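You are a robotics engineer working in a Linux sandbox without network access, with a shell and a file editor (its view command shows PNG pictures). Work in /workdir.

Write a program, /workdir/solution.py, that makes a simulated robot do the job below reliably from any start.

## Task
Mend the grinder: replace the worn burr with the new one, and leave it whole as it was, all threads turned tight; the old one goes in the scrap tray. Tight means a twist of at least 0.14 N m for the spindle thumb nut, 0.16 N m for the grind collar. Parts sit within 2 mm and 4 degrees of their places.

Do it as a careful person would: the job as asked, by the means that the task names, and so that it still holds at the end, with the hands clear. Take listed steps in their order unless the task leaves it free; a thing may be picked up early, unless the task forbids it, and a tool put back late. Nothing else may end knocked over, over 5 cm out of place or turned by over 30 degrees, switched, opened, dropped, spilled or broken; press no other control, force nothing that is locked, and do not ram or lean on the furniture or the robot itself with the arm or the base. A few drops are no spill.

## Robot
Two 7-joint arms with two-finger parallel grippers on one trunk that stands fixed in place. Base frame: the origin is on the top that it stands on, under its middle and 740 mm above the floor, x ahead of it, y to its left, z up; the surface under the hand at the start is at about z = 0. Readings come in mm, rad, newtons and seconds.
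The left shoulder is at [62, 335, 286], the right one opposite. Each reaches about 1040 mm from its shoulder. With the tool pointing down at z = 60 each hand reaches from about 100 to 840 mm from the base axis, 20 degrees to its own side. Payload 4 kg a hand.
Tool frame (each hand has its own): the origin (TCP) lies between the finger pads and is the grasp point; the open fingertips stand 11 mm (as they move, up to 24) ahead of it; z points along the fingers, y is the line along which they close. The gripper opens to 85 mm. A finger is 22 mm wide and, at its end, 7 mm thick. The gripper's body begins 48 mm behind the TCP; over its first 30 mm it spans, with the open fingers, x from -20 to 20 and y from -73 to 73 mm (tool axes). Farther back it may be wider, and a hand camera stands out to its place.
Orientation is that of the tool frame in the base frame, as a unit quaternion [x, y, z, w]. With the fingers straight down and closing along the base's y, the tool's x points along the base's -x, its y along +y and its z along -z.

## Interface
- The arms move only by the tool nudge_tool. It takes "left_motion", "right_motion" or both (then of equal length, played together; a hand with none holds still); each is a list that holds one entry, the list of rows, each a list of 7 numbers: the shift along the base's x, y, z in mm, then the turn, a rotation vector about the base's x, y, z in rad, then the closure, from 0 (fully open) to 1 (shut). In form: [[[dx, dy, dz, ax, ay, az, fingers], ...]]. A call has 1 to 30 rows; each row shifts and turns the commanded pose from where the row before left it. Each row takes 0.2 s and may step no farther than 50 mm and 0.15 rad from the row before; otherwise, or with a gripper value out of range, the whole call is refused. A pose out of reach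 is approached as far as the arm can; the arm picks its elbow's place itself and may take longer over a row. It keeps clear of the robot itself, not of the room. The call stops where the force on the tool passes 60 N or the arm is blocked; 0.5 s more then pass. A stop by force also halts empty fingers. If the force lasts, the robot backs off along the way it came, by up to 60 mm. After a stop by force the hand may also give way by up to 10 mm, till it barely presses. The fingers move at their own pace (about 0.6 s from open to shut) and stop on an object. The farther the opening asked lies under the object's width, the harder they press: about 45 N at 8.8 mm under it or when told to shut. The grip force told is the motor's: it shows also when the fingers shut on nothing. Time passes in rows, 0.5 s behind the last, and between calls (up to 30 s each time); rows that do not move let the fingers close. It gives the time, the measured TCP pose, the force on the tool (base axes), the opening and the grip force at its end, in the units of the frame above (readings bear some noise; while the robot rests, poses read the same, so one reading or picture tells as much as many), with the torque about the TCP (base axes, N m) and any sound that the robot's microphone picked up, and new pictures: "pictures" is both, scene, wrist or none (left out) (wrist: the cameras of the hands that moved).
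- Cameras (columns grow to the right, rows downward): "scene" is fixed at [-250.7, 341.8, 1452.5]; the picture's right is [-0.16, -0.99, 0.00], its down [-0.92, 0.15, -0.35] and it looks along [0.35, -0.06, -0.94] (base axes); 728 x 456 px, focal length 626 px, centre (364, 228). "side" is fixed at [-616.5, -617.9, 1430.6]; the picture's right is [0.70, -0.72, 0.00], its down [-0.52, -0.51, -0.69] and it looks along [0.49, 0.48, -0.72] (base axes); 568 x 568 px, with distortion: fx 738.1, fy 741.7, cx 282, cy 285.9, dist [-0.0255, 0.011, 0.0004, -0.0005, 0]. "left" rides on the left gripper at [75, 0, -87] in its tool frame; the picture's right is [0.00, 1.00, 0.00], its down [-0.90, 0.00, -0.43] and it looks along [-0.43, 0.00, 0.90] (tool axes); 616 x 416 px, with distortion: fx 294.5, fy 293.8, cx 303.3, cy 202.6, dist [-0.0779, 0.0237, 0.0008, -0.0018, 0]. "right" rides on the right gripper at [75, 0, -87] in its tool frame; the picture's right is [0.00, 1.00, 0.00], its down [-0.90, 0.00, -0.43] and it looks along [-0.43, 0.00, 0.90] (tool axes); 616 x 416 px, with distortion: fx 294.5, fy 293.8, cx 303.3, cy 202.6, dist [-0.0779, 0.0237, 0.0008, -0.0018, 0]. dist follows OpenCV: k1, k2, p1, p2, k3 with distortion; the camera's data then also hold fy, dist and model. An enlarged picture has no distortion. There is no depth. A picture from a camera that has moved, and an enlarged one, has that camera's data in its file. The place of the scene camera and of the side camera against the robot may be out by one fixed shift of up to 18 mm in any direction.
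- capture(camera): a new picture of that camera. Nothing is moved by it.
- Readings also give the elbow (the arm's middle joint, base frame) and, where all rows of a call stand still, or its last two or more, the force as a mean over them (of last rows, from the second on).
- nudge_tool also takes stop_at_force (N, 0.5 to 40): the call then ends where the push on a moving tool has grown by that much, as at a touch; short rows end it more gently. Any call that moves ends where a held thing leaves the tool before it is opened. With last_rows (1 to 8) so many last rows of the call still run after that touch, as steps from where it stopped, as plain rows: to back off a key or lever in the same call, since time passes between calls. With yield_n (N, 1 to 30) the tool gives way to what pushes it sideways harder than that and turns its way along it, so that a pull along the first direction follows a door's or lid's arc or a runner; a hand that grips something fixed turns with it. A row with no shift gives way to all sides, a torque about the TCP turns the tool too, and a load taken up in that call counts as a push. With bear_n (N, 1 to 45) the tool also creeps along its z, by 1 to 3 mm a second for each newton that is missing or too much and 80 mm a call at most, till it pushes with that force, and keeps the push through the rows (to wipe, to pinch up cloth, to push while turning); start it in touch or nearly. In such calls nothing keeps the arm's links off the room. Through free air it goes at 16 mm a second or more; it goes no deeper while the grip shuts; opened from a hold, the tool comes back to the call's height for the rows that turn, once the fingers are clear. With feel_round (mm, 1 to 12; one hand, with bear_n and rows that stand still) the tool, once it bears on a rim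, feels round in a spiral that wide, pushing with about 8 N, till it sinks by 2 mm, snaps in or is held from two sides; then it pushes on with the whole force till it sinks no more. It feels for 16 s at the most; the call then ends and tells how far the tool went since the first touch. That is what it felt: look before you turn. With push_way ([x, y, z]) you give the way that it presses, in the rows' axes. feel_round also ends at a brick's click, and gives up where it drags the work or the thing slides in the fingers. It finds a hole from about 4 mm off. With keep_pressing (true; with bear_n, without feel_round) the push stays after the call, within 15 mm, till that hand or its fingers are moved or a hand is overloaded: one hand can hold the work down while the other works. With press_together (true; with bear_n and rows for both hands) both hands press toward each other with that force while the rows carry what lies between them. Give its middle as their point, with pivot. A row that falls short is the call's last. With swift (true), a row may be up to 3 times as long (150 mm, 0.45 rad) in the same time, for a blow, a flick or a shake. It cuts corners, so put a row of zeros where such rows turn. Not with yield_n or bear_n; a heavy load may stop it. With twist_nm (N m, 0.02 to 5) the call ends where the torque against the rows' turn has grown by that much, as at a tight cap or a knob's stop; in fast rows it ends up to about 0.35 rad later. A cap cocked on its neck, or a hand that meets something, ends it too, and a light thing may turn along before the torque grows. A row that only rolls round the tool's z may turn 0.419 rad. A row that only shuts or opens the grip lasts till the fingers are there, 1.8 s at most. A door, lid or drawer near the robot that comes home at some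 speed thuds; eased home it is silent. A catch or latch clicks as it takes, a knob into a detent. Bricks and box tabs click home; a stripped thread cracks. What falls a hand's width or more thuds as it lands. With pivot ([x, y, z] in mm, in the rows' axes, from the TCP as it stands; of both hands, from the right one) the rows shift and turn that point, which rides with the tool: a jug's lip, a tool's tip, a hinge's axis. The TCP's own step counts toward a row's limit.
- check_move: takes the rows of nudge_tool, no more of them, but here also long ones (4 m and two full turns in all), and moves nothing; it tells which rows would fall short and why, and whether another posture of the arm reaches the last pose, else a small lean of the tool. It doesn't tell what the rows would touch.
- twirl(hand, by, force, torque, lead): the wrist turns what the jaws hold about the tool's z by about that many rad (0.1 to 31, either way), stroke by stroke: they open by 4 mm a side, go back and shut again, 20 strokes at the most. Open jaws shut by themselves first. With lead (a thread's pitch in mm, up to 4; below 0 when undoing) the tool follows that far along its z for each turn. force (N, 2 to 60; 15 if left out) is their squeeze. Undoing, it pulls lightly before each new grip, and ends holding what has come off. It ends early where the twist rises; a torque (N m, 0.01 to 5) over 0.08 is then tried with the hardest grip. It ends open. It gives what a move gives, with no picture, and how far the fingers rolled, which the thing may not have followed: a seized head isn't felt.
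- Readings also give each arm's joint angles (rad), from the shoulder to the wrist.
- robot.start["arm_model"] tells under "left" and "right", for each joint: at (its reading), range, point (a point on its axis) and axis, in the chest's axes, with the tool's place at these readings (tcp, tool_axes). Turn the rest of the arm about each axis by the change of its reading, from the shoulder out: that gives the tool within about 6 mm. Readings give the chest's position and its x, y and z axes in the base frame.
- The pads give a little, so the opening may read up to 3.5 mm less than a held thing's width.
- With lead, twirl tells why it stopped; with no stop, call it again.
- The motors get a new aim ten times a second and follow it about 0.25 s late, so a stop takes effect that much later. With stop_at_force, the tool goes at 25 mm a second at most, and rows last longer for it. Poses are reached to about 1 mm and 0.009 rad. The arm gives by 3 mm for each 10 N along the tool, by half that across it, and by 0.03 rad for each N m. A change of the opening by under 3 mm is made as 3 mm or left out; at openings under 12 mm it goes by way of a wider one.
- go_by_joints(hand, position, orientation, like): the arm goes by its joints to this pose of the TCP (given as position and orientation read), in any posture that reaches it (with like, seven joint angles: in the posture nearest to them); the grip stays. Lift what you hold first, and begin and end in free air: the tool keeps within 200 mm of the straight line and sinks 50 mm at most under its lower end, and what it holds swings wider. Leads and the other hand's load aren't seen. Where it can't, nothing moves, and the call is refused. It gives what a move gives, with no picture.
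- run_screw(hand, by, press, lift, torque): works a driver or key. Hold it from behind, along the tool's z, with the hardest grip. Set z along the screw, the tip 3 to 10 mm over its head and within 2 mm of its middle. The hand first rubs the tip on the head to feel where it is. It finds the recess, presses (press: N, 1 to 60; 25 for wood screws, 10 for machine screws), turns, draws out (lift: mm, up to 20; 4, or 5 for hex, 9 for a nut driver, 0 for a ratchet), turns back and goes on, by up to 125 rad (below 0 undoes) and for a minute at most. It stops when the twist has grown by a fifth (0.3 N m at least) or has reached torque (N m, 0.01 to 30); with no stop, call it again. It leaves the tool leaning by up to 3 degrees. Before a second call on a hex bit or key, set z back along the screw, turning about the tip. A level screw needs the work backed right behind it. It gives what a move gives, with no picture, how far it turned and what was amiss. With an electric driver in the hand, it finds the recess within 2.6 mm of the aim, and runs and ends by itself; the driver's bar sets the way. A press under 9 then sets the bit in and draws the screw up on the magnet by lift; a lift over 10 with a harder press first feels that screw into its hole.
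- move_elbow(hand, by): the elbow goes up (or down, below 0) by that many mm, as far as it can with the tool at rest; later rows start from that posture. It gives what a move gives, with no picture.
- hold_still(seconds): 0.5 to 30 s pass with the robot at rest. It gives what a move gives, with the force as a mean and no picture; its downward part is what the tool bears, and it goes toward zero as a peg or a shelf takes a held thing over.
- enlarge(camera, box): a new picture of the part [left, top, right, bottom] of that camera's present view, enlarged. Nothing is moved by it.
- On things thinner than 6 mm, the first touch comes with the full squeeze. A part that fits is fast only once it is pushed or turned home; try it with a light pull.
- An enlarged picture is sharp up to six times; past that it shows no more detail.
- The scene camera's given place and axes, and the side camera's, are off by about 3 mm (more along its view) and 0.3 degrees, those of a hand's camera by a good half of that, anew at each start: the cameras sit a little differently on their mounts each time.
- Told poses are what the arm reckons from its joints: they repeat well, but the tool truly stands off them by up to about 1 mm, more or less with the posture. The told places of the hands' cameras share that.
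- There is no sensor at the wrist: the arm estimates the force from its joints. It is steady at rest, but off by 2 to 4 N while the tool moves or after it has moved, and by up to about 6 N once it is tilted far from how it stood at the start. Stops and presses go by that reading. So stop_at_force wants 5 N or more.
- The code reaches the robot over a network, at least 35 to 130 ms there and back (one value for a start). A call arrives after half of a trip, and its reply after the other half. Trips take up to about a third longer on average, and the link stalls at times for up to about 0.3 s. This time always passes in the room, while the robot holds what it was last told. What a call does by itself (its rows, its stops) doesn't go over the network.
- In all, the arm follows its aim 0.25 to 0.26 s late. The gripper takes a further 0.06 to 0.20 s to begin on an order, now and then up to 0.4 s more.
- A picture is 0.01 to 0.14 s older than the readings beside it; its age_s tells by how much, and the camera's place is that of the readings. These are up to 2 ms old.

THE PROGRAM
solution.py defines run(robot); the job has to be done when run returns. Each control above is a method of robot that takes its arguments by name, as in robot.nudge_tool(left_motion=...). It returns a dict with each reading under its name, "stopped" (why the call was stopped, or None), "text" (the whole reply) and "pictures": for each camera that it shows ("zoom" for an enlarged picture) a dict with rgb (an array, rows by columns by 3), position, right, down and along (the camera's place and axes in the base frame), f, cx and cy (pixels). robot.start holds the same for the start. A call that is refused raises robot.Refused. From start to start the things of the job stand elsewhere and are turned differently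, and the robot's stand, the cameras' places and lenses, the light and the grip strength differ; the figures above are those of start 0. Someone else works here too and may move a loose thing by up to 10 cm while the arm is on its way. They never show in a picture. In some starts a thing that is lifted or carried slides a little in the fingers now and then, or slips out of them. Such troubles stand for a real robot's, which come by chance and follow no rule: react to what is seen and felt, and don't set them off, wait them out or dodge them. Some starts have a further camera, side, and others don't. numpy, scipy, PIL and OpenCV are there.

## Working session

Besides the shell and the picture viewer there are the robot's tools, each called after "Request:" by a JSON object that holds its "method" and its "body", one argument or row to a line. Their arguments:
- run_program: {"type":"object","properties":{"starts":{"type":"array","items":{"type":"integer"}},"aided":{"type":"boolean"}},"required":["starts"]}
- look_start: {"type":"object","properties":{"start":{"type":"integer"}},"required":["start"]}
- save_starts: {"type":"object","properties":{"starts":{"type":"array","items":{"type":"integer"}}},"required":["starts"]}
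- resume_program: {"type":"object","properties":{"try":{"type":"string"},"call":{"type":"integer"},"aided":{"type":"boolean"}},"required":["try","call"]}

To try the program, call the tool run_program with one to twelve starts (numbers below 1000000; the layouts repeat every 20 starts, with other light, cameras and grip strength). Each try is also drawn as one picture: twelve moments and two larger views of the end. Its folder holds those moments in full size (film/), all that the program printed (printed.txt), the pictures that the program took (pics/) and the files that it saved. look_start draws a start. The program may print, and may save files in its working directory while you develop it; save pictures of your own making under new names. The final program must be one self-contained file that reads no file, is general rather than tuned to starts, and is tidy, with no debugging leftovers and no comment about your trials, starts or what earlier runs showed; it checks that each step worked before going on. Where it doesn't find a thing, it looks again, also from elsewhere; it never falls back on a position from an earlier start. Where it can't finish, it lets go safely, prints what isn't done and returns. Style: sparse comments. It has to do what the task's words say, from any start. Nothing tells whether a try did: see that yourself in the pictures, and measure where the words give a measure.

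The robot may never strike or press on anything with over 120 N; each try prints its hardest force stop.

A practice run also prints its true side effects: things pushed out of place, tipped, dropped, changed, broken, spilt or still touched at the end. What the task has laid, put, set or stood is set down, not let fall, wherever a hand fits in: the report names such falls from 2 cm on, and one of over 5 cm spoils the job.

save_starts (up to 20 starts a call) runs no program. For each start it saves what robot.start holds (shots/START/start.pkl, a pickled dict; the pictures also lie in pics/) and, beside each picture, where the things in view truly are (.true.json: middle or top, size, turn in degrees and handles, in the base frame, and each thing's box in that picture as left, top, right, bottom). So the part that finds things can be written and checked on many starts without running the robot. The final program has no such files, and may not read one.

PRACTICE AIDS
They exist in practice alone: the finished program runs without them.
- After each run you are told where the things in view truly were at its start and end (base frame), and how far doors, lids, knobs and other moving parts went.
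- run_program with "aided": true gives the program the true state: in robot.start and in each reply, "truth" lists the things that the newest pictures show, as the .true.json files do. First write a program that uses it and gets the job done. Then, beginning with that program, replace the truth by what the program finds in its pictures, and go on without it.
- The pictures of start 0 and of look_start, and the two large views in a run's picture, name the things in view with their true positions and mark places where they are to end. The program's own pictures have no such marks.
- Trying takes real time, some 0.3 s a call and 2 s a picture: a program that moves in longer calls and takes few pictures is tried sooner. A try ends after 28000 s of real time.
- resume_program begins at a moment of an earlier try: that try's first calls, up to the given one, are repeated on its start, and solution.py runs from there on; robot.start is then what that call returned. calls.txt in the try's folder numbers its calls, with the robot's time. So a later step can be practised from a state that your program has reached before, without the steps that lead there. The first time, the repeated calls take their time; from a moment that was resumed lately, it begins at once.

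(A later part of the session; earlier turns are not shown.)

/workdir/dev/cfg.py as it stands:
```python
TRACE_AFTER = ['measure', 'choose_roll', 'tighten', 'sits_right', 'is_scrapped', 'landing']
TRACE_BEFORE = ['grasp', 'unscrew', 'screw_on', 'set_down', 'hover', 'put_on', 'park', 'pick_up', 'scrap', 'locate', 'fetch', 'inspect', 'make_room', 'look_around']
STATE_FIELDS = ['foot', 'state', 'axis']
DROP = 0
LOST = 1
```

```bash
cd /workdir && ls && wc -l src/*.py && ls runs | tail -20 && cat dev/e_torque.py && cat dev/build.py
```

```text
dev
old
pics
runs
shots
solution.py
src
start0
v
  361 src/a_vision.py
  186 src/b_hand.py
  116 src/c_table.py
  614 src/d_job.py
 1277 total
028_start40
028_start42
028_start44
028_start46
028_start47
028_start48
028_start51
028_start52
028_start58
028_start59
029_start44
029_start47
029_start51
029_start57
030_start41
030_start43
030_start49
030_start54
030_start56
030_start59

def experiment(job, spy):
    yaw = {}
    tr = Spy.truth
    def truth(s, r):
        tr(s, r)
        for t in r.get('truth', []) or []:
            n = NAMES.get(t['name'])
            if n in ('nut', 'collar'): yaw[n] = yaw.get(n, t['yaw']) + (t['yaw'] - yaw.get(n, t['yaw']) + 240) % 360 - 240
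    Spy.truth = truth
    def screw_on(part):
        hand = job.hand; y0 = yaw[part.name]
        lead, left = part.lead / (2 * np.pi), 2 * np.pi * part.turns - 1.5
        while left > 0.01:
            start = hand.now()[3]; angle = min(STROKE + start, left)
            hand.play(hand.rolling(-angle, -angle * lead - 0.5), twist_nm=0.5)
            left -= start - hand.now()[3]
            job.regrip(part, part.seat + part.grip + max(left, 0) * lead, STROKE)
        hand.open(part.width + 10)
        hand.roll_to(at_height(job.table.axis, hand.at[2] + 1), 1.3)
        idle = [job.twist() for _ in range(12)]
        hand.grip(part, part.width); out = []
        for _ in range(48):
            out.append((round(job.twist() - np.mean(idle), 2), y0 - yaw[part.name] - 360 * part.turns))
            if out[-1][0] > 0.8: break
        hand.open(part.width + 10)
        after = [job.twist() for _ in range(10)]
        pickle.dump((idle, out, after, y0 - yaw[part.name] - 360 * part.turns), open(part.name + '.pkl', 'wb'))
    job.screw_on = screw_on
    job.mend()
import sys,glob,os
# build.py final | dev [stop] | resume RUN_DIR_PREFIX step [stop]
src=''.join(open(f).read() for f in sorted(glob.glob('/workdir/src/*.py')))
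mode=sys.argv[1]
if mode!='final':
    res=''; stop=99
    if mode=='resume':
        d=glob.glob('/workdir/runs/'+sys.argv[2]+'*')[0]
        res=open(glob.glob(d+'/**/state%02d.txt'%int(sys.argv[3]),recursive=True)[0]).read()
        import pickle,zlib,base64
        print(d,'call',pickle.loads(zlib.decompress(base64.b64decode(res)))['n'])
        if len(sys.argv)>4: stop=int(sys.argv[4])
    elif len(sys.argv)>2: stop=int(sys.argv[2])
    src+=f'\nRESUME={res!r}\nSTOP={stop}\n'+open('/workdir/dev/cfg.py').read()+open('/workdir/dev/shim.py').read()
if os.environ.get('DROP'): src+='DROP = '+os.environ['DROP']+'\n'
if os.environ.get('EXP'): src+=open(os.environ['EXP']).read()
compile(src,'solution.py','exec')
open('/workdir/solution.py','w').write(src)
```

```bash
cd /workdir && cat src/a_vision.py
```

```text
"""Replace the worn burr of a coffee grinder. Lengths are in mm, angles in rad."""
from contextlib import suppress
from dataclasses import dataclass, field
from functools import cached_property, lru_cache
from itertools import product

import cv2
import numpy as np
from scipy import ndimage
from scipy.optimize import least_squares, minimize
from scipy.spatial.transform import Rotation

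UP = np.array([0.0, 0.0, 1.0])
CELL = 4.0
GRID = np.stack(np.mgrid[-400:1000:CELL, -900:900:CELL], -1)
TRAY_SIDES = np.array([130.0, 100.0])
TRAY_FLOOR = 4.0
PLAY = 18.0  # between the open fingers and a part


@dataclass(eq=False)
class Part:
    """A turned part; heights count from its foot."""

    name: str
    profile: tuple  # radius and height of each corner of its section
    seat: float  # height of the foot in the whole grinder
    face: float  # height of the face by which it is measured
    circles: tuple  # radius and height over that face
    waist: float = 0.0  # height of its widest band
    width: float = 0.0  # between the fingers
    grip: float = 0.0  # height of the TCP
    entry: float = 0.0  # how deep it goes in or over what lies below
    lead: float = 0.0
    turns: float = 0.0
    tight: float = 0.0  # N m
    state: str = "fitted"  # or held, loose, lost
    foot: np.ndarray = None
    axis: np.ndarray = field(default_factory=UP.copy)

    def __post_init__(self):
        self.radius, self.height = np.max(self.profile, axis=0)
        self.opening = self.width + PLAY
        self.thread = self.lead * self.turns

    @property
    def middle(self):
        return self.foot + self.waist * self.axis

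    def points(self):
        a = unit(np.cross(self.axis, np.eye(3)[np.abs(self.axis).argmin()]))
        ring = level(np.linspace(0, 2 * np.pi, 24)).T @ [a, np.cross(self.axis, a)]
        return np.vstack([self.foot + z * self.axis + r * ring for r, z in self.profile])


def grinder_parts():
    burr = dict(profile=((4.75, 0), (16, 0), (16, 9), (9.5, 22), (4.75, 22)),
                seat=126, face=22, circles=((9.5, 0), (4.75, 0), (16, -13)),
                waist=6, width=32, grip=26.5, entry=32)
    return [
        Part("lid", ((0, 0), (24.5, 0), (24.5, 6), (29.3, 6), (29.3, 13), (10.5, 13.5), (10.5, 27), (0, 28)),
             seat=201, face=13.5, circles=((27.7, 0), (29.3, -1.5)),
             waist=10, width=22, grip=39, entry=6),
        Part("hopper", ((15, 0), (17.7, 0), (17.7, 6), (29, 6), (29, 56), (26, 56), (26, 9), (15, 9)),
             seat=151, face=56, circles=((29, 0), (26, 0)),
             waist=31, width=58, grip=49, entry=6),
        Part("collar", ((26.2, 0), (29.5, 0), (29.5, 36), (19.5, 36), (19, 29.5), (26.2, 29.5)),
             seat=121, face=36, circles=((29.65, -0.8), (28.5, 0), (19.95, 0)),
             waist=18, width=59.2, grip=27, entry=25, lead=1.5, turns=3, tight=0.16),
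        Part("ring", ((17, 0), (20.5, 0), (20.5, 5), (23.3, 5), (23.3, 21.3), (23, 27), (14, 27), (14, 21.3)),
             seat=123, face=27, circles=((23.3, -0.8), (22.2, 0), (14.65, 0), (13.65, -0.8)),
             waist=15, width=46.8, grip=31, entry=40),
        Part("nut", ((5.05, 0), (9.7, 0), (10.2, 15), (4.35, 15)),
             seat=148, face=15, circles=((10.15, 0), (4.35, 0)),
             waist=7.5, width=20, grip=27, entry=10, lead=1.25, turns=6, tight=0.14),
        Part("worn burr", **burr),
        Part("new burr", **burr, state="lost"),
    ]


class Setback(Exception):
    """A step went wrong."""


class Impasse(Setback):
    """A step went wrong in a way that another go is unlikely to mend."""


def unit(v):
    return v / np.linalg.norm(v, axis=-1, keepdims=True)


def at_height(point, z):
    return np.array([point[0], point[1], z], float)


def apart(a, b):
    return np.linalg.norm(np.asarray(a)[..., :2] - np.asarray(b)[..., :2], axis=-1)


def level(angle):
    return np.array([np.cos(angle), np.sin(angle)])


def wrap(angle):
    return (angle + np.pi) % (2 * np.pi) - np.pi


def local(points, origin, ahead):
    return (np.asarray(points)[..., :2] - origin) @ np.array([ahead, [-ahead[1], ahead[0]]]).T


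def cell_of(points):
    cells = np.rint((np.asarray(points)[..., :2] - GRID[0, 0]) / CELL).astype(int)
    return tuple(np.moveaxis(np.clip(cells, 0, np.array(GRID.shape[:2]) - 1), -1, 0))


def sample(image, pixels):
    return ndimage.map_coordinates(image, [pixels[..., 1], pixels[..., 0]], order=1)


def band_mean(plan, inner, outer):
    n = int(outer / CELL)
    r = np.hypot(*np.mgrid[-n:n + 1, -n:n + 1]) * CELL
    kernel = ((r >= inner) & (r <= outer)).astype(np.float32)
    return cv2.filter2D(plan, -1, kernel / kernel.sum())


class View:
    """A picture with its camera."""

    def __init__(self, picture, shift=0.0):
        self.rgb = np.array(picture["rgb"], np.float32)
        self.origin = np.array(picture["position"], float) + shift
        self.axes = np.array([picture["right"], picture["down"], picture["along"]], float)
        self.f = np.array([picture["f"], picture.get("fy", picture["f"])], float)
        self.c = np.array([picture["cx"], picture["cy"]], float) - 0.5
        self.dist = np.array(picture.get("dist", np.zeros(5)), float)

    def project(self, points):
        d = (points - self.origin) @ self.axes.T
        x, y = (np.clip(d[..., i] / np.maximum(d[..., 2], 1e-3), -2, 2) for i in (0, 1))
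        k1, k2, p1, p2, k3 = self.dist
        r2 = x * x + y * y
        k = 1 + r2 * (k1 + r2 * (k2 + r2 * k3))
        bent = [x * k + 2 * p1 * x * y + p2 * (r2 + 2 * x * x),
                y * k + p1 * (r2 + 2 * y * y) + 2 * p2 * x * y]
        return np.stack(bent, -1) * self.f + self.c

    def rays(self, pixels):
        if not len(pixels):
            return np.zeros((0, 3))
        xy = cv2.undistortPoints(((pixels - self.c) / self.f)[:, None], np.eye(3), self.dist)[:, 0]
        return np.c_[xy, np.ones(len(xy))] @ self.axes

    def hit(self, rays, z):
        return self.origin + rays * ((z - self.origin[2]) / rays[..., 2])[..., None]

    def plan(self, mask, z=0.0):
        """The mask as it falls on the grid at this height."""
        points = np.dstack([GRID, np.full(GRID.shape[:2], z)])
        return sample(mask.astype(np.float32), self.project(points))

    @cached_property
    def colours(self):
        """Masks by hue, judged against the green of the table."""
        light = np.log(cv2.GaussianBlur(self.rgb, (0, 0), 0.7) + 4)
        red, blue = light[..., 0] - light[..., 1], light[..., 2] - light[..., 1]
        green = (red < -0.06) & (blue < -0.04)
        grey = light.mean(2)
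        if green.any():
            red, blue, grey = (channel - np.median(channel[green]) for channel in (red, blue, grey))
        return {
            "table": green & (np.abs(red) < 0.15) & (np.abs(blue) < 0.15),
            "timber": (red > 0.42) & (red < 0.95) & (blue > -0.42) & (blue < 0.12),
            "gold": (red > 0.2) & (blue < -0.38),
            "red": (red > 0.85) & (blue > -0.25),
            "black": ~green & (grey < -0.5),
        }

    @cached_property
    def edges(self):
        """Rays through edge points, and through points a pixel along their edges."""
        image = cv2.GaussianBlur(np.sqrt(self.rgb + 8), (0, 0), 1.0 if self.dist.any() else 1.5)
        gx, gy = (cv2.Sobel(image, cv2.CV_32F, i, 1 - i) / 8 for i in (1, 0))
        a, b = (gx * gx - gy * gy).sum(2), 2 * (gx * gy).sum(2)
        size = np.sqrt(((gx * gx + gy * gy).sum(2) + np.hypot(a, b)) / 2)
        least = max(4 * np.percentile(size, 30), 0.06)
        v, u = np.nonzero(size > least)
        angle = np.arctan2(b[v, u], a[v, u]) / 2
        across = np.c_[np.cos(angle), np.sin(angle)]
        pixels, middle = np.c_[u, v].astype(float), size[v, u]
        low, high = (sample(size, pixels + s * across) for s in (-1, 1))
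        flank = np.minimum(*(sample(size, pixels + s * across) for s in (-3, 3)))
        crest = (middle > low) & (middle >= high) & (middle - flank > 0.7 * least)
        offset = 0.5 * (low - high) / np.minimum(low + high - 2 * middle, -1e-9)
        pixels = (pixels + across * offset[:, None])[crest]
        return self.rays(pixels), self.rays(pixels + across[crest, ::-1] * [-1, 1])

    def blobs(self, colour, z, radius):
        """Likely middles of round patches of a colour that have table around them."""
        plan = self.plan(self.colours[colour], z)
        table = band_mean(self.plan(self.colours["table"], z), 1.5 * radius, 3.5 * radius)
        score = band_mean(plan, 0, 0.9 * radius) - 2 * band_mean(plan, 1.5 * radius, 2.2 * radius)
        score *= np.minimum(table / 0.4, 1)
        score = cv2.GaussianBlur(score, (0, 0), 1)
        peaks = (score == ndimage.maximum_filter(score, 13)) & (score > 0.15)
        return list(zip(GRID[peaks], score[peaks]))

    def trays(self):
        """Middle and long axis of each red patch that has the size of the tray."""
        plan = (self.plan(self.colours["red"], 22) > 0.5).astype(np.uint8)
        for outline in cv2.findContours(plan, cv2.RETR_EXTERNAL, cv2.CHAIN_APPROX_NONE)[0]:
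            corners = GRID[0, 0] + CELL * cv2.boxPoints(cv2.minAreaRect(outline))[:, ::-1]
            short, long = sorted(np.diff(corners[:3], axis=0), key=np.linalg.norm)
            sides = np.linalg.norm([long, short], axis=1) + CELL
            if np.abs(sides - TRAY_SIDES).max() < 14 and cv2.contourArea(outline) * CELL**2 > 0.55 * sides.prod():
                yield corners.mean(0), unit(long)

    def circle_peaks(self, part, centre, reach):
        """Likely centres of the upright part's face near a point."""
        cell = max(0.4, 0.6 * np.linalg.norm(centre - self.origin) / self.f[0])
        half, n = int((reach + part.radius) / cell) + 5, int(part.radius / cell) + 4
        i, j = np.mgrid[-n:n + 1, -n:n + 1] * cell
        score = 0
        for radius, rise in part.circles:
            first, second = ((self.hit(rays, centre[2] + rise) - centre)[:, :2] for rays in self.edges)
            cells, step = np.rint(first / cell).astype(int) + half, second - first
            inside = ((cells >= 0) & (cells <= 2 * half)).all(1)
            ring = np.exp(-0.5 * ((np.hypot(i, j) - radius) / (1.4 * cell)) ** 2) / (2 * np.pi * radius)
            angle = 2 * np.arctan2(step[:, 0], -step[:, 1])
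            for wave in (np.cos, np.sin):
                votes = np.zeros((2 * half + 1,) * 2, np.float32)
                np.add.at(votes, tuple(cells[inside].T), (np.linalg.norm(step, axis=1) * wave(angle))[inside])
                score += cv2.filter2D(votes, -1, ring * wave(2 * np.arctan2(j, i)), borderType=cv2.BORDER_CONSTANT)
        offsets = np.stack(np.mgrid[-half:half + 1, -half:half + 1], -1) * cell
        peaks = (score == ndimage.maximum_filter(score, 7)) & (score > 0.2) & (apart(offsets, [0, 0]) <= reach)
        return [centre + at_height(offset, 0) for offset in offsets[peaks][np.argsort(-score[peaks])[:2]]]

    def fit_face(self, part, centre):
        """The centre of the face, with its height from its size, and how well edges bear it out."""
        radii, rises = np.array(part.circles, float).T
        fine = max(0.45, np.linalg.norm(centre - self.origin) / self.f[0])
        near = apart(self.hit(self.edges[0], centre[2]), centre) < 2 * part.radius
        first, second = (rays[near] for rays in self.edges)

        def spokes(c, rays, which):
            return (self.hit(rays, c[2] + rises[which]) - c)[:, :2]

        def misfit(c, rays, which):
            return np.linalg.norm(spokes(c, rays, which), axis=1) - radii[which]

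        for window in fine * np.array([3, 2.2, 1.6, 1.2, 1.2]):
            gaps = np.abs([misfit(centre, first, k) for k in range(len(radii))])
            which, gaps = gaps.argmin(0), gaps.min(0)
            d = spokes(centre, first, which)
            use = (gaps < window) & (np.abs((unit(d) * unit(spokes(centre, second, which) - d)).sum(1)) < 0.65)
            if use.sum() < 15:
                return centre, 0.0
            centre = least_squares(misfit, centre, args=(first[use], which[use]), loss="cauchy", f_scale=window / 2).x
        sectors = np.zeros((len(radii), 36))
        sector = np.floor(np.arctan2(*d.T) / np.pi * 18).astype(int)
        np.maximum.at(sectors, (which[use], sector[use]), 1 - 0.3 * gaps[use] / window)
        return centre, sectors.mean()

    def find_face(self, part, centre, reach):
        starts = centre + np.outer(np.linspace(-7, 7, 5), unit(self.origin - centre))
        peaks = [peak for start in starts for peak in self.circle_peaks(part, start, reach)]
        return max((self.fit_face(part, peak) for peak in peaks), key=lambda fit: fit[1], default=(centre, 0.0))


def likely_places(views, colour, z, radius):
    """Places of a round, coloured thing on which the views agree; the likeliest first."""
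    found = [blob for view in views for blob in view.blobs(colour, z, radius)]
    places = []
    while found:
        weights = [sum(s * s for q, s in found if apart(p, q) < 35) for p, _ in found]
        best = found[int(np.argmax(weights))][0]
        points, scores = zip(*[(q, s) for q, s in found if apart(best, q) < 35])
        places.append(np.average(points, 0, np.power(scores, 4)))
        found = [(q, s) for q, s in found if apart(best, q) >= 35]
    return places


@lru_cache(None)
def visible_lines(profile, side, height):
    """Points and tangents of the edges that a turned shape shows to an eye at (side, 0, height)."""
    lines = []
    for (r, z), (s, w) in zip(profile, profile[1:] + profile[:1]):
        lines += [(*(r * level(a)), z, *level(a + np.pi / 2), 0) for a in np.linspace(0, 2 * np.pi, int(2 * r))]
        cosine = (r + (s - r) * (height - z) / (w - z)) / max(side, 1) if w > z + 2 else 1
        for a in (np.arccos(cosine), -np.arccos(cosine)) if abs(cosine) < 1 else ():
            low, high = np.array([[*(r * level(a)), z], [*(s * level(a)), w]])
            lines += [(*p, *unit(high - low)) for p in np.linspace(low, high, int((w - z) / 3) + 2)[1:-1]]
    points, tangents = np.hsplit(np.array(lines), 2)
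    solid = cv2.erode(cv2.fillPoly(np.zeros((300, 300), np.uint8), [np.int32(4 * np.array(profile) + 4)], 1), None)
    sight = points[:, None] + unit([side, 0, height] - points)[:, None] * np.arange(1, 70)[:, None]
    r, z = (np.clip(4 * v + 4.5, 0, 299).astype(int) for v in (apart(sight, [0, 0]), sight[..., 2]))
    seen = ~solid[z, r].any(1)
    return points[seen], tangents[seen]


class Sighting:
    """Scores poses of a part by how near its lines fall to edges of like slope in a view."""

    def __init__(self, view, part, place):
        self.view, self.part = view, part
        self.pixel = np.linalg.norm(place - view.origin) / view.f[0]
        first, second = (view.project(view.origin + rays) for rays in view.edges)
        slopes = np.arctan2(*(second - first).T)
        blank = np.ones((12, *view.rgb.shape[:2]), np.uint8)
        for k, layer in enumerate(blank):
            layer[self.index(first[np.abs(np.sin(slopes - k * np.pi / 12)) < 0.36])] = 0
        self.gaps = np.array([cv2.distanceTransform(layer, cv2.DIST_L2, 3) for layer in blank])
        self.gaps[:, [0, -1]] = self.gaps[:, :, [0, -1]] = 99

    def index(self, pixels):
        return tuple(np.clip(pixels[..., 1 - i] + 0.5, 0, self.view.rgb.shape[i] - 1).astype(int) for i in (0, 1))

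    def match(self, middle, axis, slack, shifts=0):
        foot = middle - self.part.waist * axis
        eye = self.view.origin - foot
        side = unit(eye - (eye @ axis) * axis)
        frame = np.array([side, np.cross(axis, side), axis])
        points, tangents = visible_lines(self.part.profile, *np.round(frame[::2] @ eye / 8) * 8)
        first, second = (self.view.project(foot + p @ frame) for p in (points, points + tangents))
        layers = np.rint(np.arctan2(*(second - first).T) / np.pi * 12).astype(int) % 12
        return 1 / (1 + (self.gaps[(layers, *self.index(first + shifts))] * (self.pixel / slack)) ** 2) - 0.3


def find_pose(part, views, place, reach=26):
    """Middle and axis of a part that lies anyhow near a place, and how well the views bear that out."""
    sightings = [Sighting(view, part, place) for view in views]
    step = 1 + part.radius / 15
    middles = place + np.mgrid[-reach:reach:step, -reach:reach:step, -reach:reach:2 * step].reshape(3, -1).T
    z = np.linspace(-1, 1, 240)
    axes = np.c_[(np.sqrt(1 - z * z) * level(2.4 * np.arange(len(z)))).T, z]
    scores = 0
    for s in sightings:
        pixels = s.view.project(middles) - s.view.project(place)
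        shifts, index = np.unique(np.rint(pixels * s.pixel / step) * step / s.pixel, axis=0, return_inverse=True)
        scores += np.array([s.match(place, axis, 0.7 * step, shifts[:, None]).sum(1) for axis in axes])[:, index.ravel()]

    def cost(x, slack):
        return -sum(s.match(x[:3], unit(x[3:]), slack).sum() for s in sightings)

    def refine(x):
        for slack in (1.6, 0.8, 0.5):
            options = dict(initial_simplex=x + 2 * slack * np.eye(7, 6), maxfev=150)
            x = minimize(cost, x, (slack,), "Nelder-Mead", options=options).x
        return x

    fits = []
    for _ in range(8):
        i, j = np.unravel_index(scores.argmax(), scores.shape)
        fits.append(refine(np.r_[middles[j], axes[i] * part.radius]))
        scores[axes @ axes[i] > 0.9] = -np.inf
    best = min(fits, key=lambda x: cost(x, 0.5))
    end_for_end = refine(np.r_[best[:3] + (part.height - 2 * part.waist) * unit(best[3:]), -best[3:]])
    middle, axis = np.split(min(best, end_for_end, key=lambda x: cost(x, 0.5)), 2)
    return middle, unit(axis), np.mean([s.match(middle, unit(axis), 0.5).mean() for s in sightings])
```

```bash
cd /workdir && cat src/b_hand.py src/c_table.py
```

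```text
OUTWARD = Rotation.from_matrix(np.diag([1.0, -1.0, -1.0]))
ROLL_STEP = 0.2  # faster rolls swing the elbow


class Hand:
    """One arm. A stance is: bearing and reach from the shoulder, height, roll, lean about x and y.

    At roll 0 the hand's camera points away from the shoulder.
    """

    def __init__(self, robot, name):
        self.robot, self.name = robot, name
        self.shoulder = np.array(robot.start["arm_model"][name]["point"][1][:2])
        self.opening = 85.0
        self.held = None
        self.held_width = self.held_foot = self.held_axis = None
        self.rest_pitch = 0.0  # at which the load is to be set down
        self.camera_error = np.zeros(3)
        self.read(robot.start)
        self.aim, self.aim_turn = self.at, self.turn
        self.lens = View(robot.start["pictures"][name])
        self.lens.origin = self.to_tool(self.lens.origin)
        self.lens.axes = self.turn.inv().apply(self.lens.axes)

    def read(self, reply):
        self.at, self.force, self.moment, self.joints, self.elbow = (
            np.array(reply[f"{self.name}_{key}"])
            for key in ("position", "contact_force", "moment", "joint angles", "elbow"))
        self.turn = Rotation.from_quat(reply[self.name + "_orientation"])
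        self.width = reply[self.name + "_width"]
        if self.held:
            self.held.foot, self.held.axis = self.at + self.turn.apply(self.held_foot), self.turn.apply(self.held_axis)

    def to_tool(self, point):
        return self.turn.inv().apply(point - self.at)

    def bearing(self, point):
        return np.arctan2(point[1] - self.shoulder[1], point[0] - self.shoulder[0])

    def stance(self, point, turn, near_roll):
        x, _, z = turn.as_matrix().T
        lean = np.cross(-UP, z)
        lean *= np.arccos(np.clip(-z[2], -1, 1)) / max(np.linalg.norm(lean), 1e-9)
        x = Rotation.from_rotvec(-lean).apply(x)
        roll = near_roll + wrap(np.arctan2(x[1], x[0]) - self.bearing(point) - near_roll)
        return np.array([self.bearing(point), apart(point, self.shoulder), point[2], roll, *lean[:2]])

    def now(self):
        return self.stance(self.aim, self.aim_turn, self.joints[6] * (1 if self.name == "right" else -1))

    def pose(self, stance):
        bearing, reach, z, roll, *lean = stance
        turn = Rotation.from_rotvec([*lean, 0]) * Rotation.from_rotvec((bearing + roll) * UP) * OUTWARD
        return at_height(self.shoulder + reach * level(bearing), z), turn

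    def over(self, point, roll, offset=(0, 0, 0), pitch=0.0):
        """The stance that has the point at this offset in the tool's axes; pitch lifts the camera."""
        turn = Rotation.from_rotvec((self.bearing(point) + roll) * UP) * OUTWARD * Rotation.from_rotvec([0, pitch, 0])
        return self.stance(point - turn.apply(offset), turn, roll)

    def rows_through(self, stances):
        poses = [(self.aim, self.aim_turn)] + [self.pose(s) for s in stances]
        return [[*(q - p), *(s * r.inv()).as_rotvec()] for (p, r), (q, s) in zip(poses, poses[1:])]

    def motion(self, rows):
        return {self.name + "_motion": [[[*map(float, row), 1 - self.opening / 85] for row in rows]]}

    def play(self, rows, **stops):
        """Runs the rows; tells whether one of the stops ended them."""
        for first in range(0, len(rows), 30):
            batch = np.array(rows[first:first + 30], float)
            reply = self.robot.nudge_tool(**self.motion(batch), **stops)
            self.read(reply)
            if reply["stopped"] and "stop_at_force" in stops:
                self.aim = at_height(self.aim, self.at[2])
            elif reply["stopped"] or "bear_n" in stops:
                self.aim, self.aim_turn = self.at, self.turn
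            else:
                for row in batch:
                    self.aim, self.aim_turn = self.aim + row[:3], Rotation.from_rotvec(row[3:]) * self.aim_turn
            if self.held and self.width < self.held_width - 4:
                part, self.held = self.held, None
                part.state = "lost"
                raise Setback(f"the {part.name} slipped out of the fingers")
            if reply["stopped"]:
                if not stops:
                    raise Setback(f"the {self.name} arm was stopped: {reply['stopped']}")
                return True
        return False

    def glide(self, stances):
        """Rows along the stances that ease in and out."""
        steps = np.array(self.rows_through(stances))
        shifts, turns = (np.linalg.norm(half, axis=1) for half in (steps[:, :3], steps[:, 3:]))
        marks = np.r_[0, np.cumsum(np.maximum(shifts / (30 if self.held else 42), turns / 0.135))]
        shares = np.ones(1) if marks[-1] < 0.4 else np.r_[0.4, np.ones(int(marks[-1])), 0.6]
        stops = np.cumsum(shares) / shares.sum() * marks[-1]
        path = [np.interp(stops, marks, column) for column in np.transpose([self.now(), *stances])]
        return self.rows_through(np.transpose(path)) if marks[-1] > 0.01 else []

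    def follow(self, stances):
        """Moves through free air. A move ends a little off its aim by chance; a wide miss is made good."""
        for way in (stances, stances[-1:]):
            self.play(self.glide(way))
            miss = np.linalg.norm(self.at - self.aim)
            share = 0.15 if miss < 3 else 1
            self.aim = self.aim + share * (self.at - self.aim)
            self.aim_turn = Rotation.from_rotvec(share * (self.turn * self.aim_turn.inv()).as_rotvec()) * self.aim_turn
            if miss < 3:
                return
        raise Setback(f"the {self.name} arm falls short")

    def go(self, stance):
        self.follow(np.linspace(self.now(), stance, 9)[1:])

    def rise(self, z):
        stance = self.now()
        if z > stance[2] + 1:
            stance[2] = z
            self.go(stance)

    def feel_to(self, z, force, step=3.0):
        """Moves straight up or down to a height; tells whether it met something."""
        count = max(1, int(np.ceil(abs(z - self.aim[2]) / step)))
        return self.play([[0, 0, (z - self.aim[2]) / count, 0, 0, 0]] * count, stop_at_force=force)

    def rolling(self, angle, shift=0.0):
        count = max(1, int(np.ceil(abs(angle) / ROLL_STEP)))
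        return [[0, 0, shift / count, 0, 0, angle / count]] * count

    def roll_to(self, point, roll):
        self.play(self.rolling(roll - self.now()[3]) + [[*(point - self.aim), 0, 0, 0]])
        self.go(self.over(point, roll))

    def in_range(self, stance):
        point, turn = self.pose(stance)
        return 246 < np.linalg.norm(point - turn.apply([0, 0, 310]) - at_height(self.shoulder, 286)) < 726

    def reaches(self, stances):
        return "every row is in reach" in self.robot.check_move(**self.motion(self.rows_through(stances)))["text"]

    def ease_elbow(self):
        if abs(local(self.elbow, self.shoulder, level(self.bearing(self.at)))[1]) > 115:
            self.read(self.robot.move_elbow(hand=self.name, by=200))
            self.aim, self.aim_turn = self.at, self.turn

    def open(self, opening):
        self.held = None
        if opening != self.opening:
            self.opening = opening
            self.play([[0] * 6])

    def grip(self, part, width, rest_pitch=0.0):
        self.open(max(width - 14, 0))
        if abs(self.width - width) > 4.5:
            raise Setback(f"the fingers missed the {part.name}")
        self.held, self.held_width, self.rest_pitch = part, self.width, rest_pitch
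        self.held_foot, self.held_axis = self.to_tool(part.foot), self.turn.inv().apply(part.axis)

    def view(self):
        reply = self.robot.capture(camera=self.name)
        return View(reply["pictures"][self.name], -self.turn.apply(self.camera_error))

    def close_up(self, point, radius):
        point = self.to_tool(point)
        size = np.array(self.lens.rgb.shape[1::-1])
        share = 2 * radius * self.lens.f[1] / np.linalg.norm(point - self.lens.origin) / size[1]
        half = size / 2 * np.clip(share, 1 / 6, 1)
        middle = np.clip(self.lens.project(point), half, size - half)
        reply = self.robot.enlarge(camera=self.name, box=[int(v) for v in (*(middle - half), *(middle + half))])
        return View(reply["pictures"]["zoom"], -self.turn.apply(self.camera_error))

    def underside(self, opening, loaded=True):
        """Points, in the tool's axes, that outline the hand and its load toward the table."""
        half = opening / 2
        tip = np.sqrt(57**2 - (half - 5.3) ** 2) - 32.2
        boxes = [((-11, 11), (half, half + 9), tip), ((-14, 14), (half, half + 20), -12),
                 ((-20, 20), (0, min(half + 42, 73)), -42), ((40, 95), (0, 16), -70), ((30, 85), (0, 48), -135)]
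        discs = [(38, -78), (48, -140), (48, -190), (55, -240), (75, -310), (60, -360)]
        points = [(x, side * y, z) for xs, ys, z in boxes for side in (-1, 1)
                  for x in np.linspace(*xs, 5) for y in np.linspace(*ys, 6)]
        points += [(*(r * share * level(a)), z) for r, z in discs
                   for share in (0.5, 1) for a in np.linspace(0, 2 * np.pi, 24)]
        return np.vstack([points, self.to_tool(self.held.points())] if loaded and self.held else points)


TALL, WALL = 280.0, 900.0


class Table:
    """A map of the table top."""

    def __init__(self, parts, hands):
        self.parts, self.hands = parts, hands
        self.seen_bare = np.zeros(GRID.shape[:2], bool)
        self.open_air = np.any([apart(GRID, hand.at) < 130 for hand in hands], axis=0)
        self.axis = None  # of the grinder
        self.front = None
        self.tray = None

    def note(self, view):
        """Adds to the map. The places of the high, fixed cameras are less sure."""
        bare = ndimage.binary_opening(view.plan(view.colours["table"]) > 0.7, iterations=2)
        self.seen_bare |= ndimage.binary_erosion(bare, iterations=5) if view.origin[2] > 750 else bare
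        return view

    def note_tray(self, view):
        inland = self.edge_distance()
        for tray in view.trays():
            if inland[cell_of(tray[0])] > 30:
                self.tray = tray
                return True
        return False

    def note_front(self, views):
        """The grinder's black foot plate stands out at its front."""
        black = np.mean([view.plan(view.colours["black"], 10) for view in views], axis=0)
        evidence = black - 2.0 * self.seen_bare
        self.front = max(map(level, np.arange(0, 2 * np.pi, 0.04)), key=lambda way: evidence[self.on_plate(GRID, 0, way)].sum())

    def on_plate(self, points, margin, front=None):
        place = local(points, self.axis, self.front if front is None else front)
        return (np.abs(place - [22, 0]) < np.array([92.5, 60]) + margin).all(-1)

    def in_tray(self, points, margin):
        return (np.abs(local(points, *self.tray)) < TRAY_SIDES / 2 + margin).all(-1)

    def ledges(self):
        """Places other than the table itself where a part may come to rest."""
        frame = np.array([self.front, [-self.front[1], self.front[0]]])
        places = [at_height(self.axis + [85, y] @ frame, 10) for y in (-28, 28)]
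        places += [at_height(part.middle, part.height - 8) for part in self.parts if part.state == "loose" and part.radius > 20]
        if self.tray:
            places += [at_height(self.tray[0] + x * self.tray[1], TRAY_FLOOR) for x in (-24, 24)]
        return places + [at_height(self.axis + corner, 122) for corner in product((-24, 24), repeat=2)]

    def likeliest_patch(self, unexplained, part, near):
        """The middle of the patch that is most like the part and belongs to nothing known."""
        patches = unexplained * (self.heights(margin=8, without=part) == 0)
        inner = band_mean(patches, 0, 0.9 * part.radius)
        score = inner - 1.5 * band_mean(patches, part.radius + 20, part.radius + 30) - apart(GRID, near) / 800
        score = cv2.GaussianBlur(score, (0, 0), 0.7) - (inner < 0.15)
        return GRID.reshape(-1, 2)[score.argmax()]

    def stray_near(self, view, point):
        """Whether the view shows something near the point where the map has bare table."""
        cells = GRID[apart(GRID, point) < 65]
        sight = np.linspace(np.c_[cells, np.zeros(len(cells))], view.origin, 50)
        bare = sight[0, (sight[..., 2] >= self.heights(margin=8)[cell_of(sight)]).all(0)]
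        return sample(1.0 - view.colours["table"], view.project(bare)).sum() > 12

    def edge_distance(self):
        patches, count = ndimage.label(self.seen_bare)
        sizes = ndimage.sum_labels(self.seen_bare, patches, range(count + 1))
        cells = np.argwhere(sizes[patches] > 0.1 * sizes.max())[:, ::-1]
        table = cv2.fillConvexPoly(np.zeros(patches.shape, np.uint8), cv2.convexHull(cells), 1)
        return ndimage.distance_transform_edt(table) * CELL

    def heights(self, margin=0, without=None):
        """How high things stand in each cell; what is neither known nor seen bare counts as tall."""
        mast = (np.abs(GRID - [-2, 0]) < [78, 27]).all(-1)
        things = [(apart(GRID, [0, 0]) < 48, 97), (mast, 97)]
        hidden = [apart(GRID, hand.shoulder) < 110 for hand in self.hands]
        if self.axis is not None:
            out = apart(GRID, self.axis)
            things += [(out < 6, 158), (out < 26, 128)]
            things += [(out < part.radius + 1, part.seat + part.height + part.entry * (part.state == "lost"))
                       for part in self.parts if part.state in ("fitted", "lost") and part is not without]
            hidden.append(out < 150)
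            if self.front is not None:
                place = local(GRID, self.axis, self.front)
                things += [(self.on_plate(GRID, 0), 11), (np.linalg.norm(place, 4, axis=-1) < 53, 122),
                           ((np.abs(place - [65, 0]) < [28, 13]).all(-1), 100)]
        if self.tray:
            things += [(self.in_tray(GRID, 0), TRAY_FLOOR), (self.in_tray(GRID, 2) & ~self.in_tray(GRID, -7), 26)]
        for part in self.parts:
            if part.state == "loose":
                out = apart(GRID, part.middle) - apart(part.points(), part.middle).max()
                hidden.append(out < 25)
                if part is not without:
                    things.append((out < 1, part.points()[:, 2].max()))
        heights = np.max([area * height for area, height in things], axis=0)
        known = self.seen_bare | np.any(hidden, axis=0) | ndimage.binary_dilation(heights > 0, iterations=6)
        beyond = self.edge_distance() == 0
        heights[ndimage.binary_opening(~known, np.ones((11, 11))) | beyond] = TALL
        heights[beyond & ~self.open_air] = WALL
        heights = ndimage.maximum_filter(heights, 2 * int(margin / CELL) + 1)
        pole, idle_hand = ([-30, 0], 30), (self.hands[1].at, 85)
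        for foot, radius in [pole, idle_hand] + [(hand.shoulder, 70) for hand in self.hands]:
            heights[apart(GRID, foot) < radius] = WALL
        return heights


def clearance(heights, pose, outline):
    points = pose[0] + pose[1].apply(outline)
    return (points[:, 2] - heights[cell_of(points)]).min()


def room_around(blocked):
    return ndimage.distance_transform_edt(~blocked) * CELL
```

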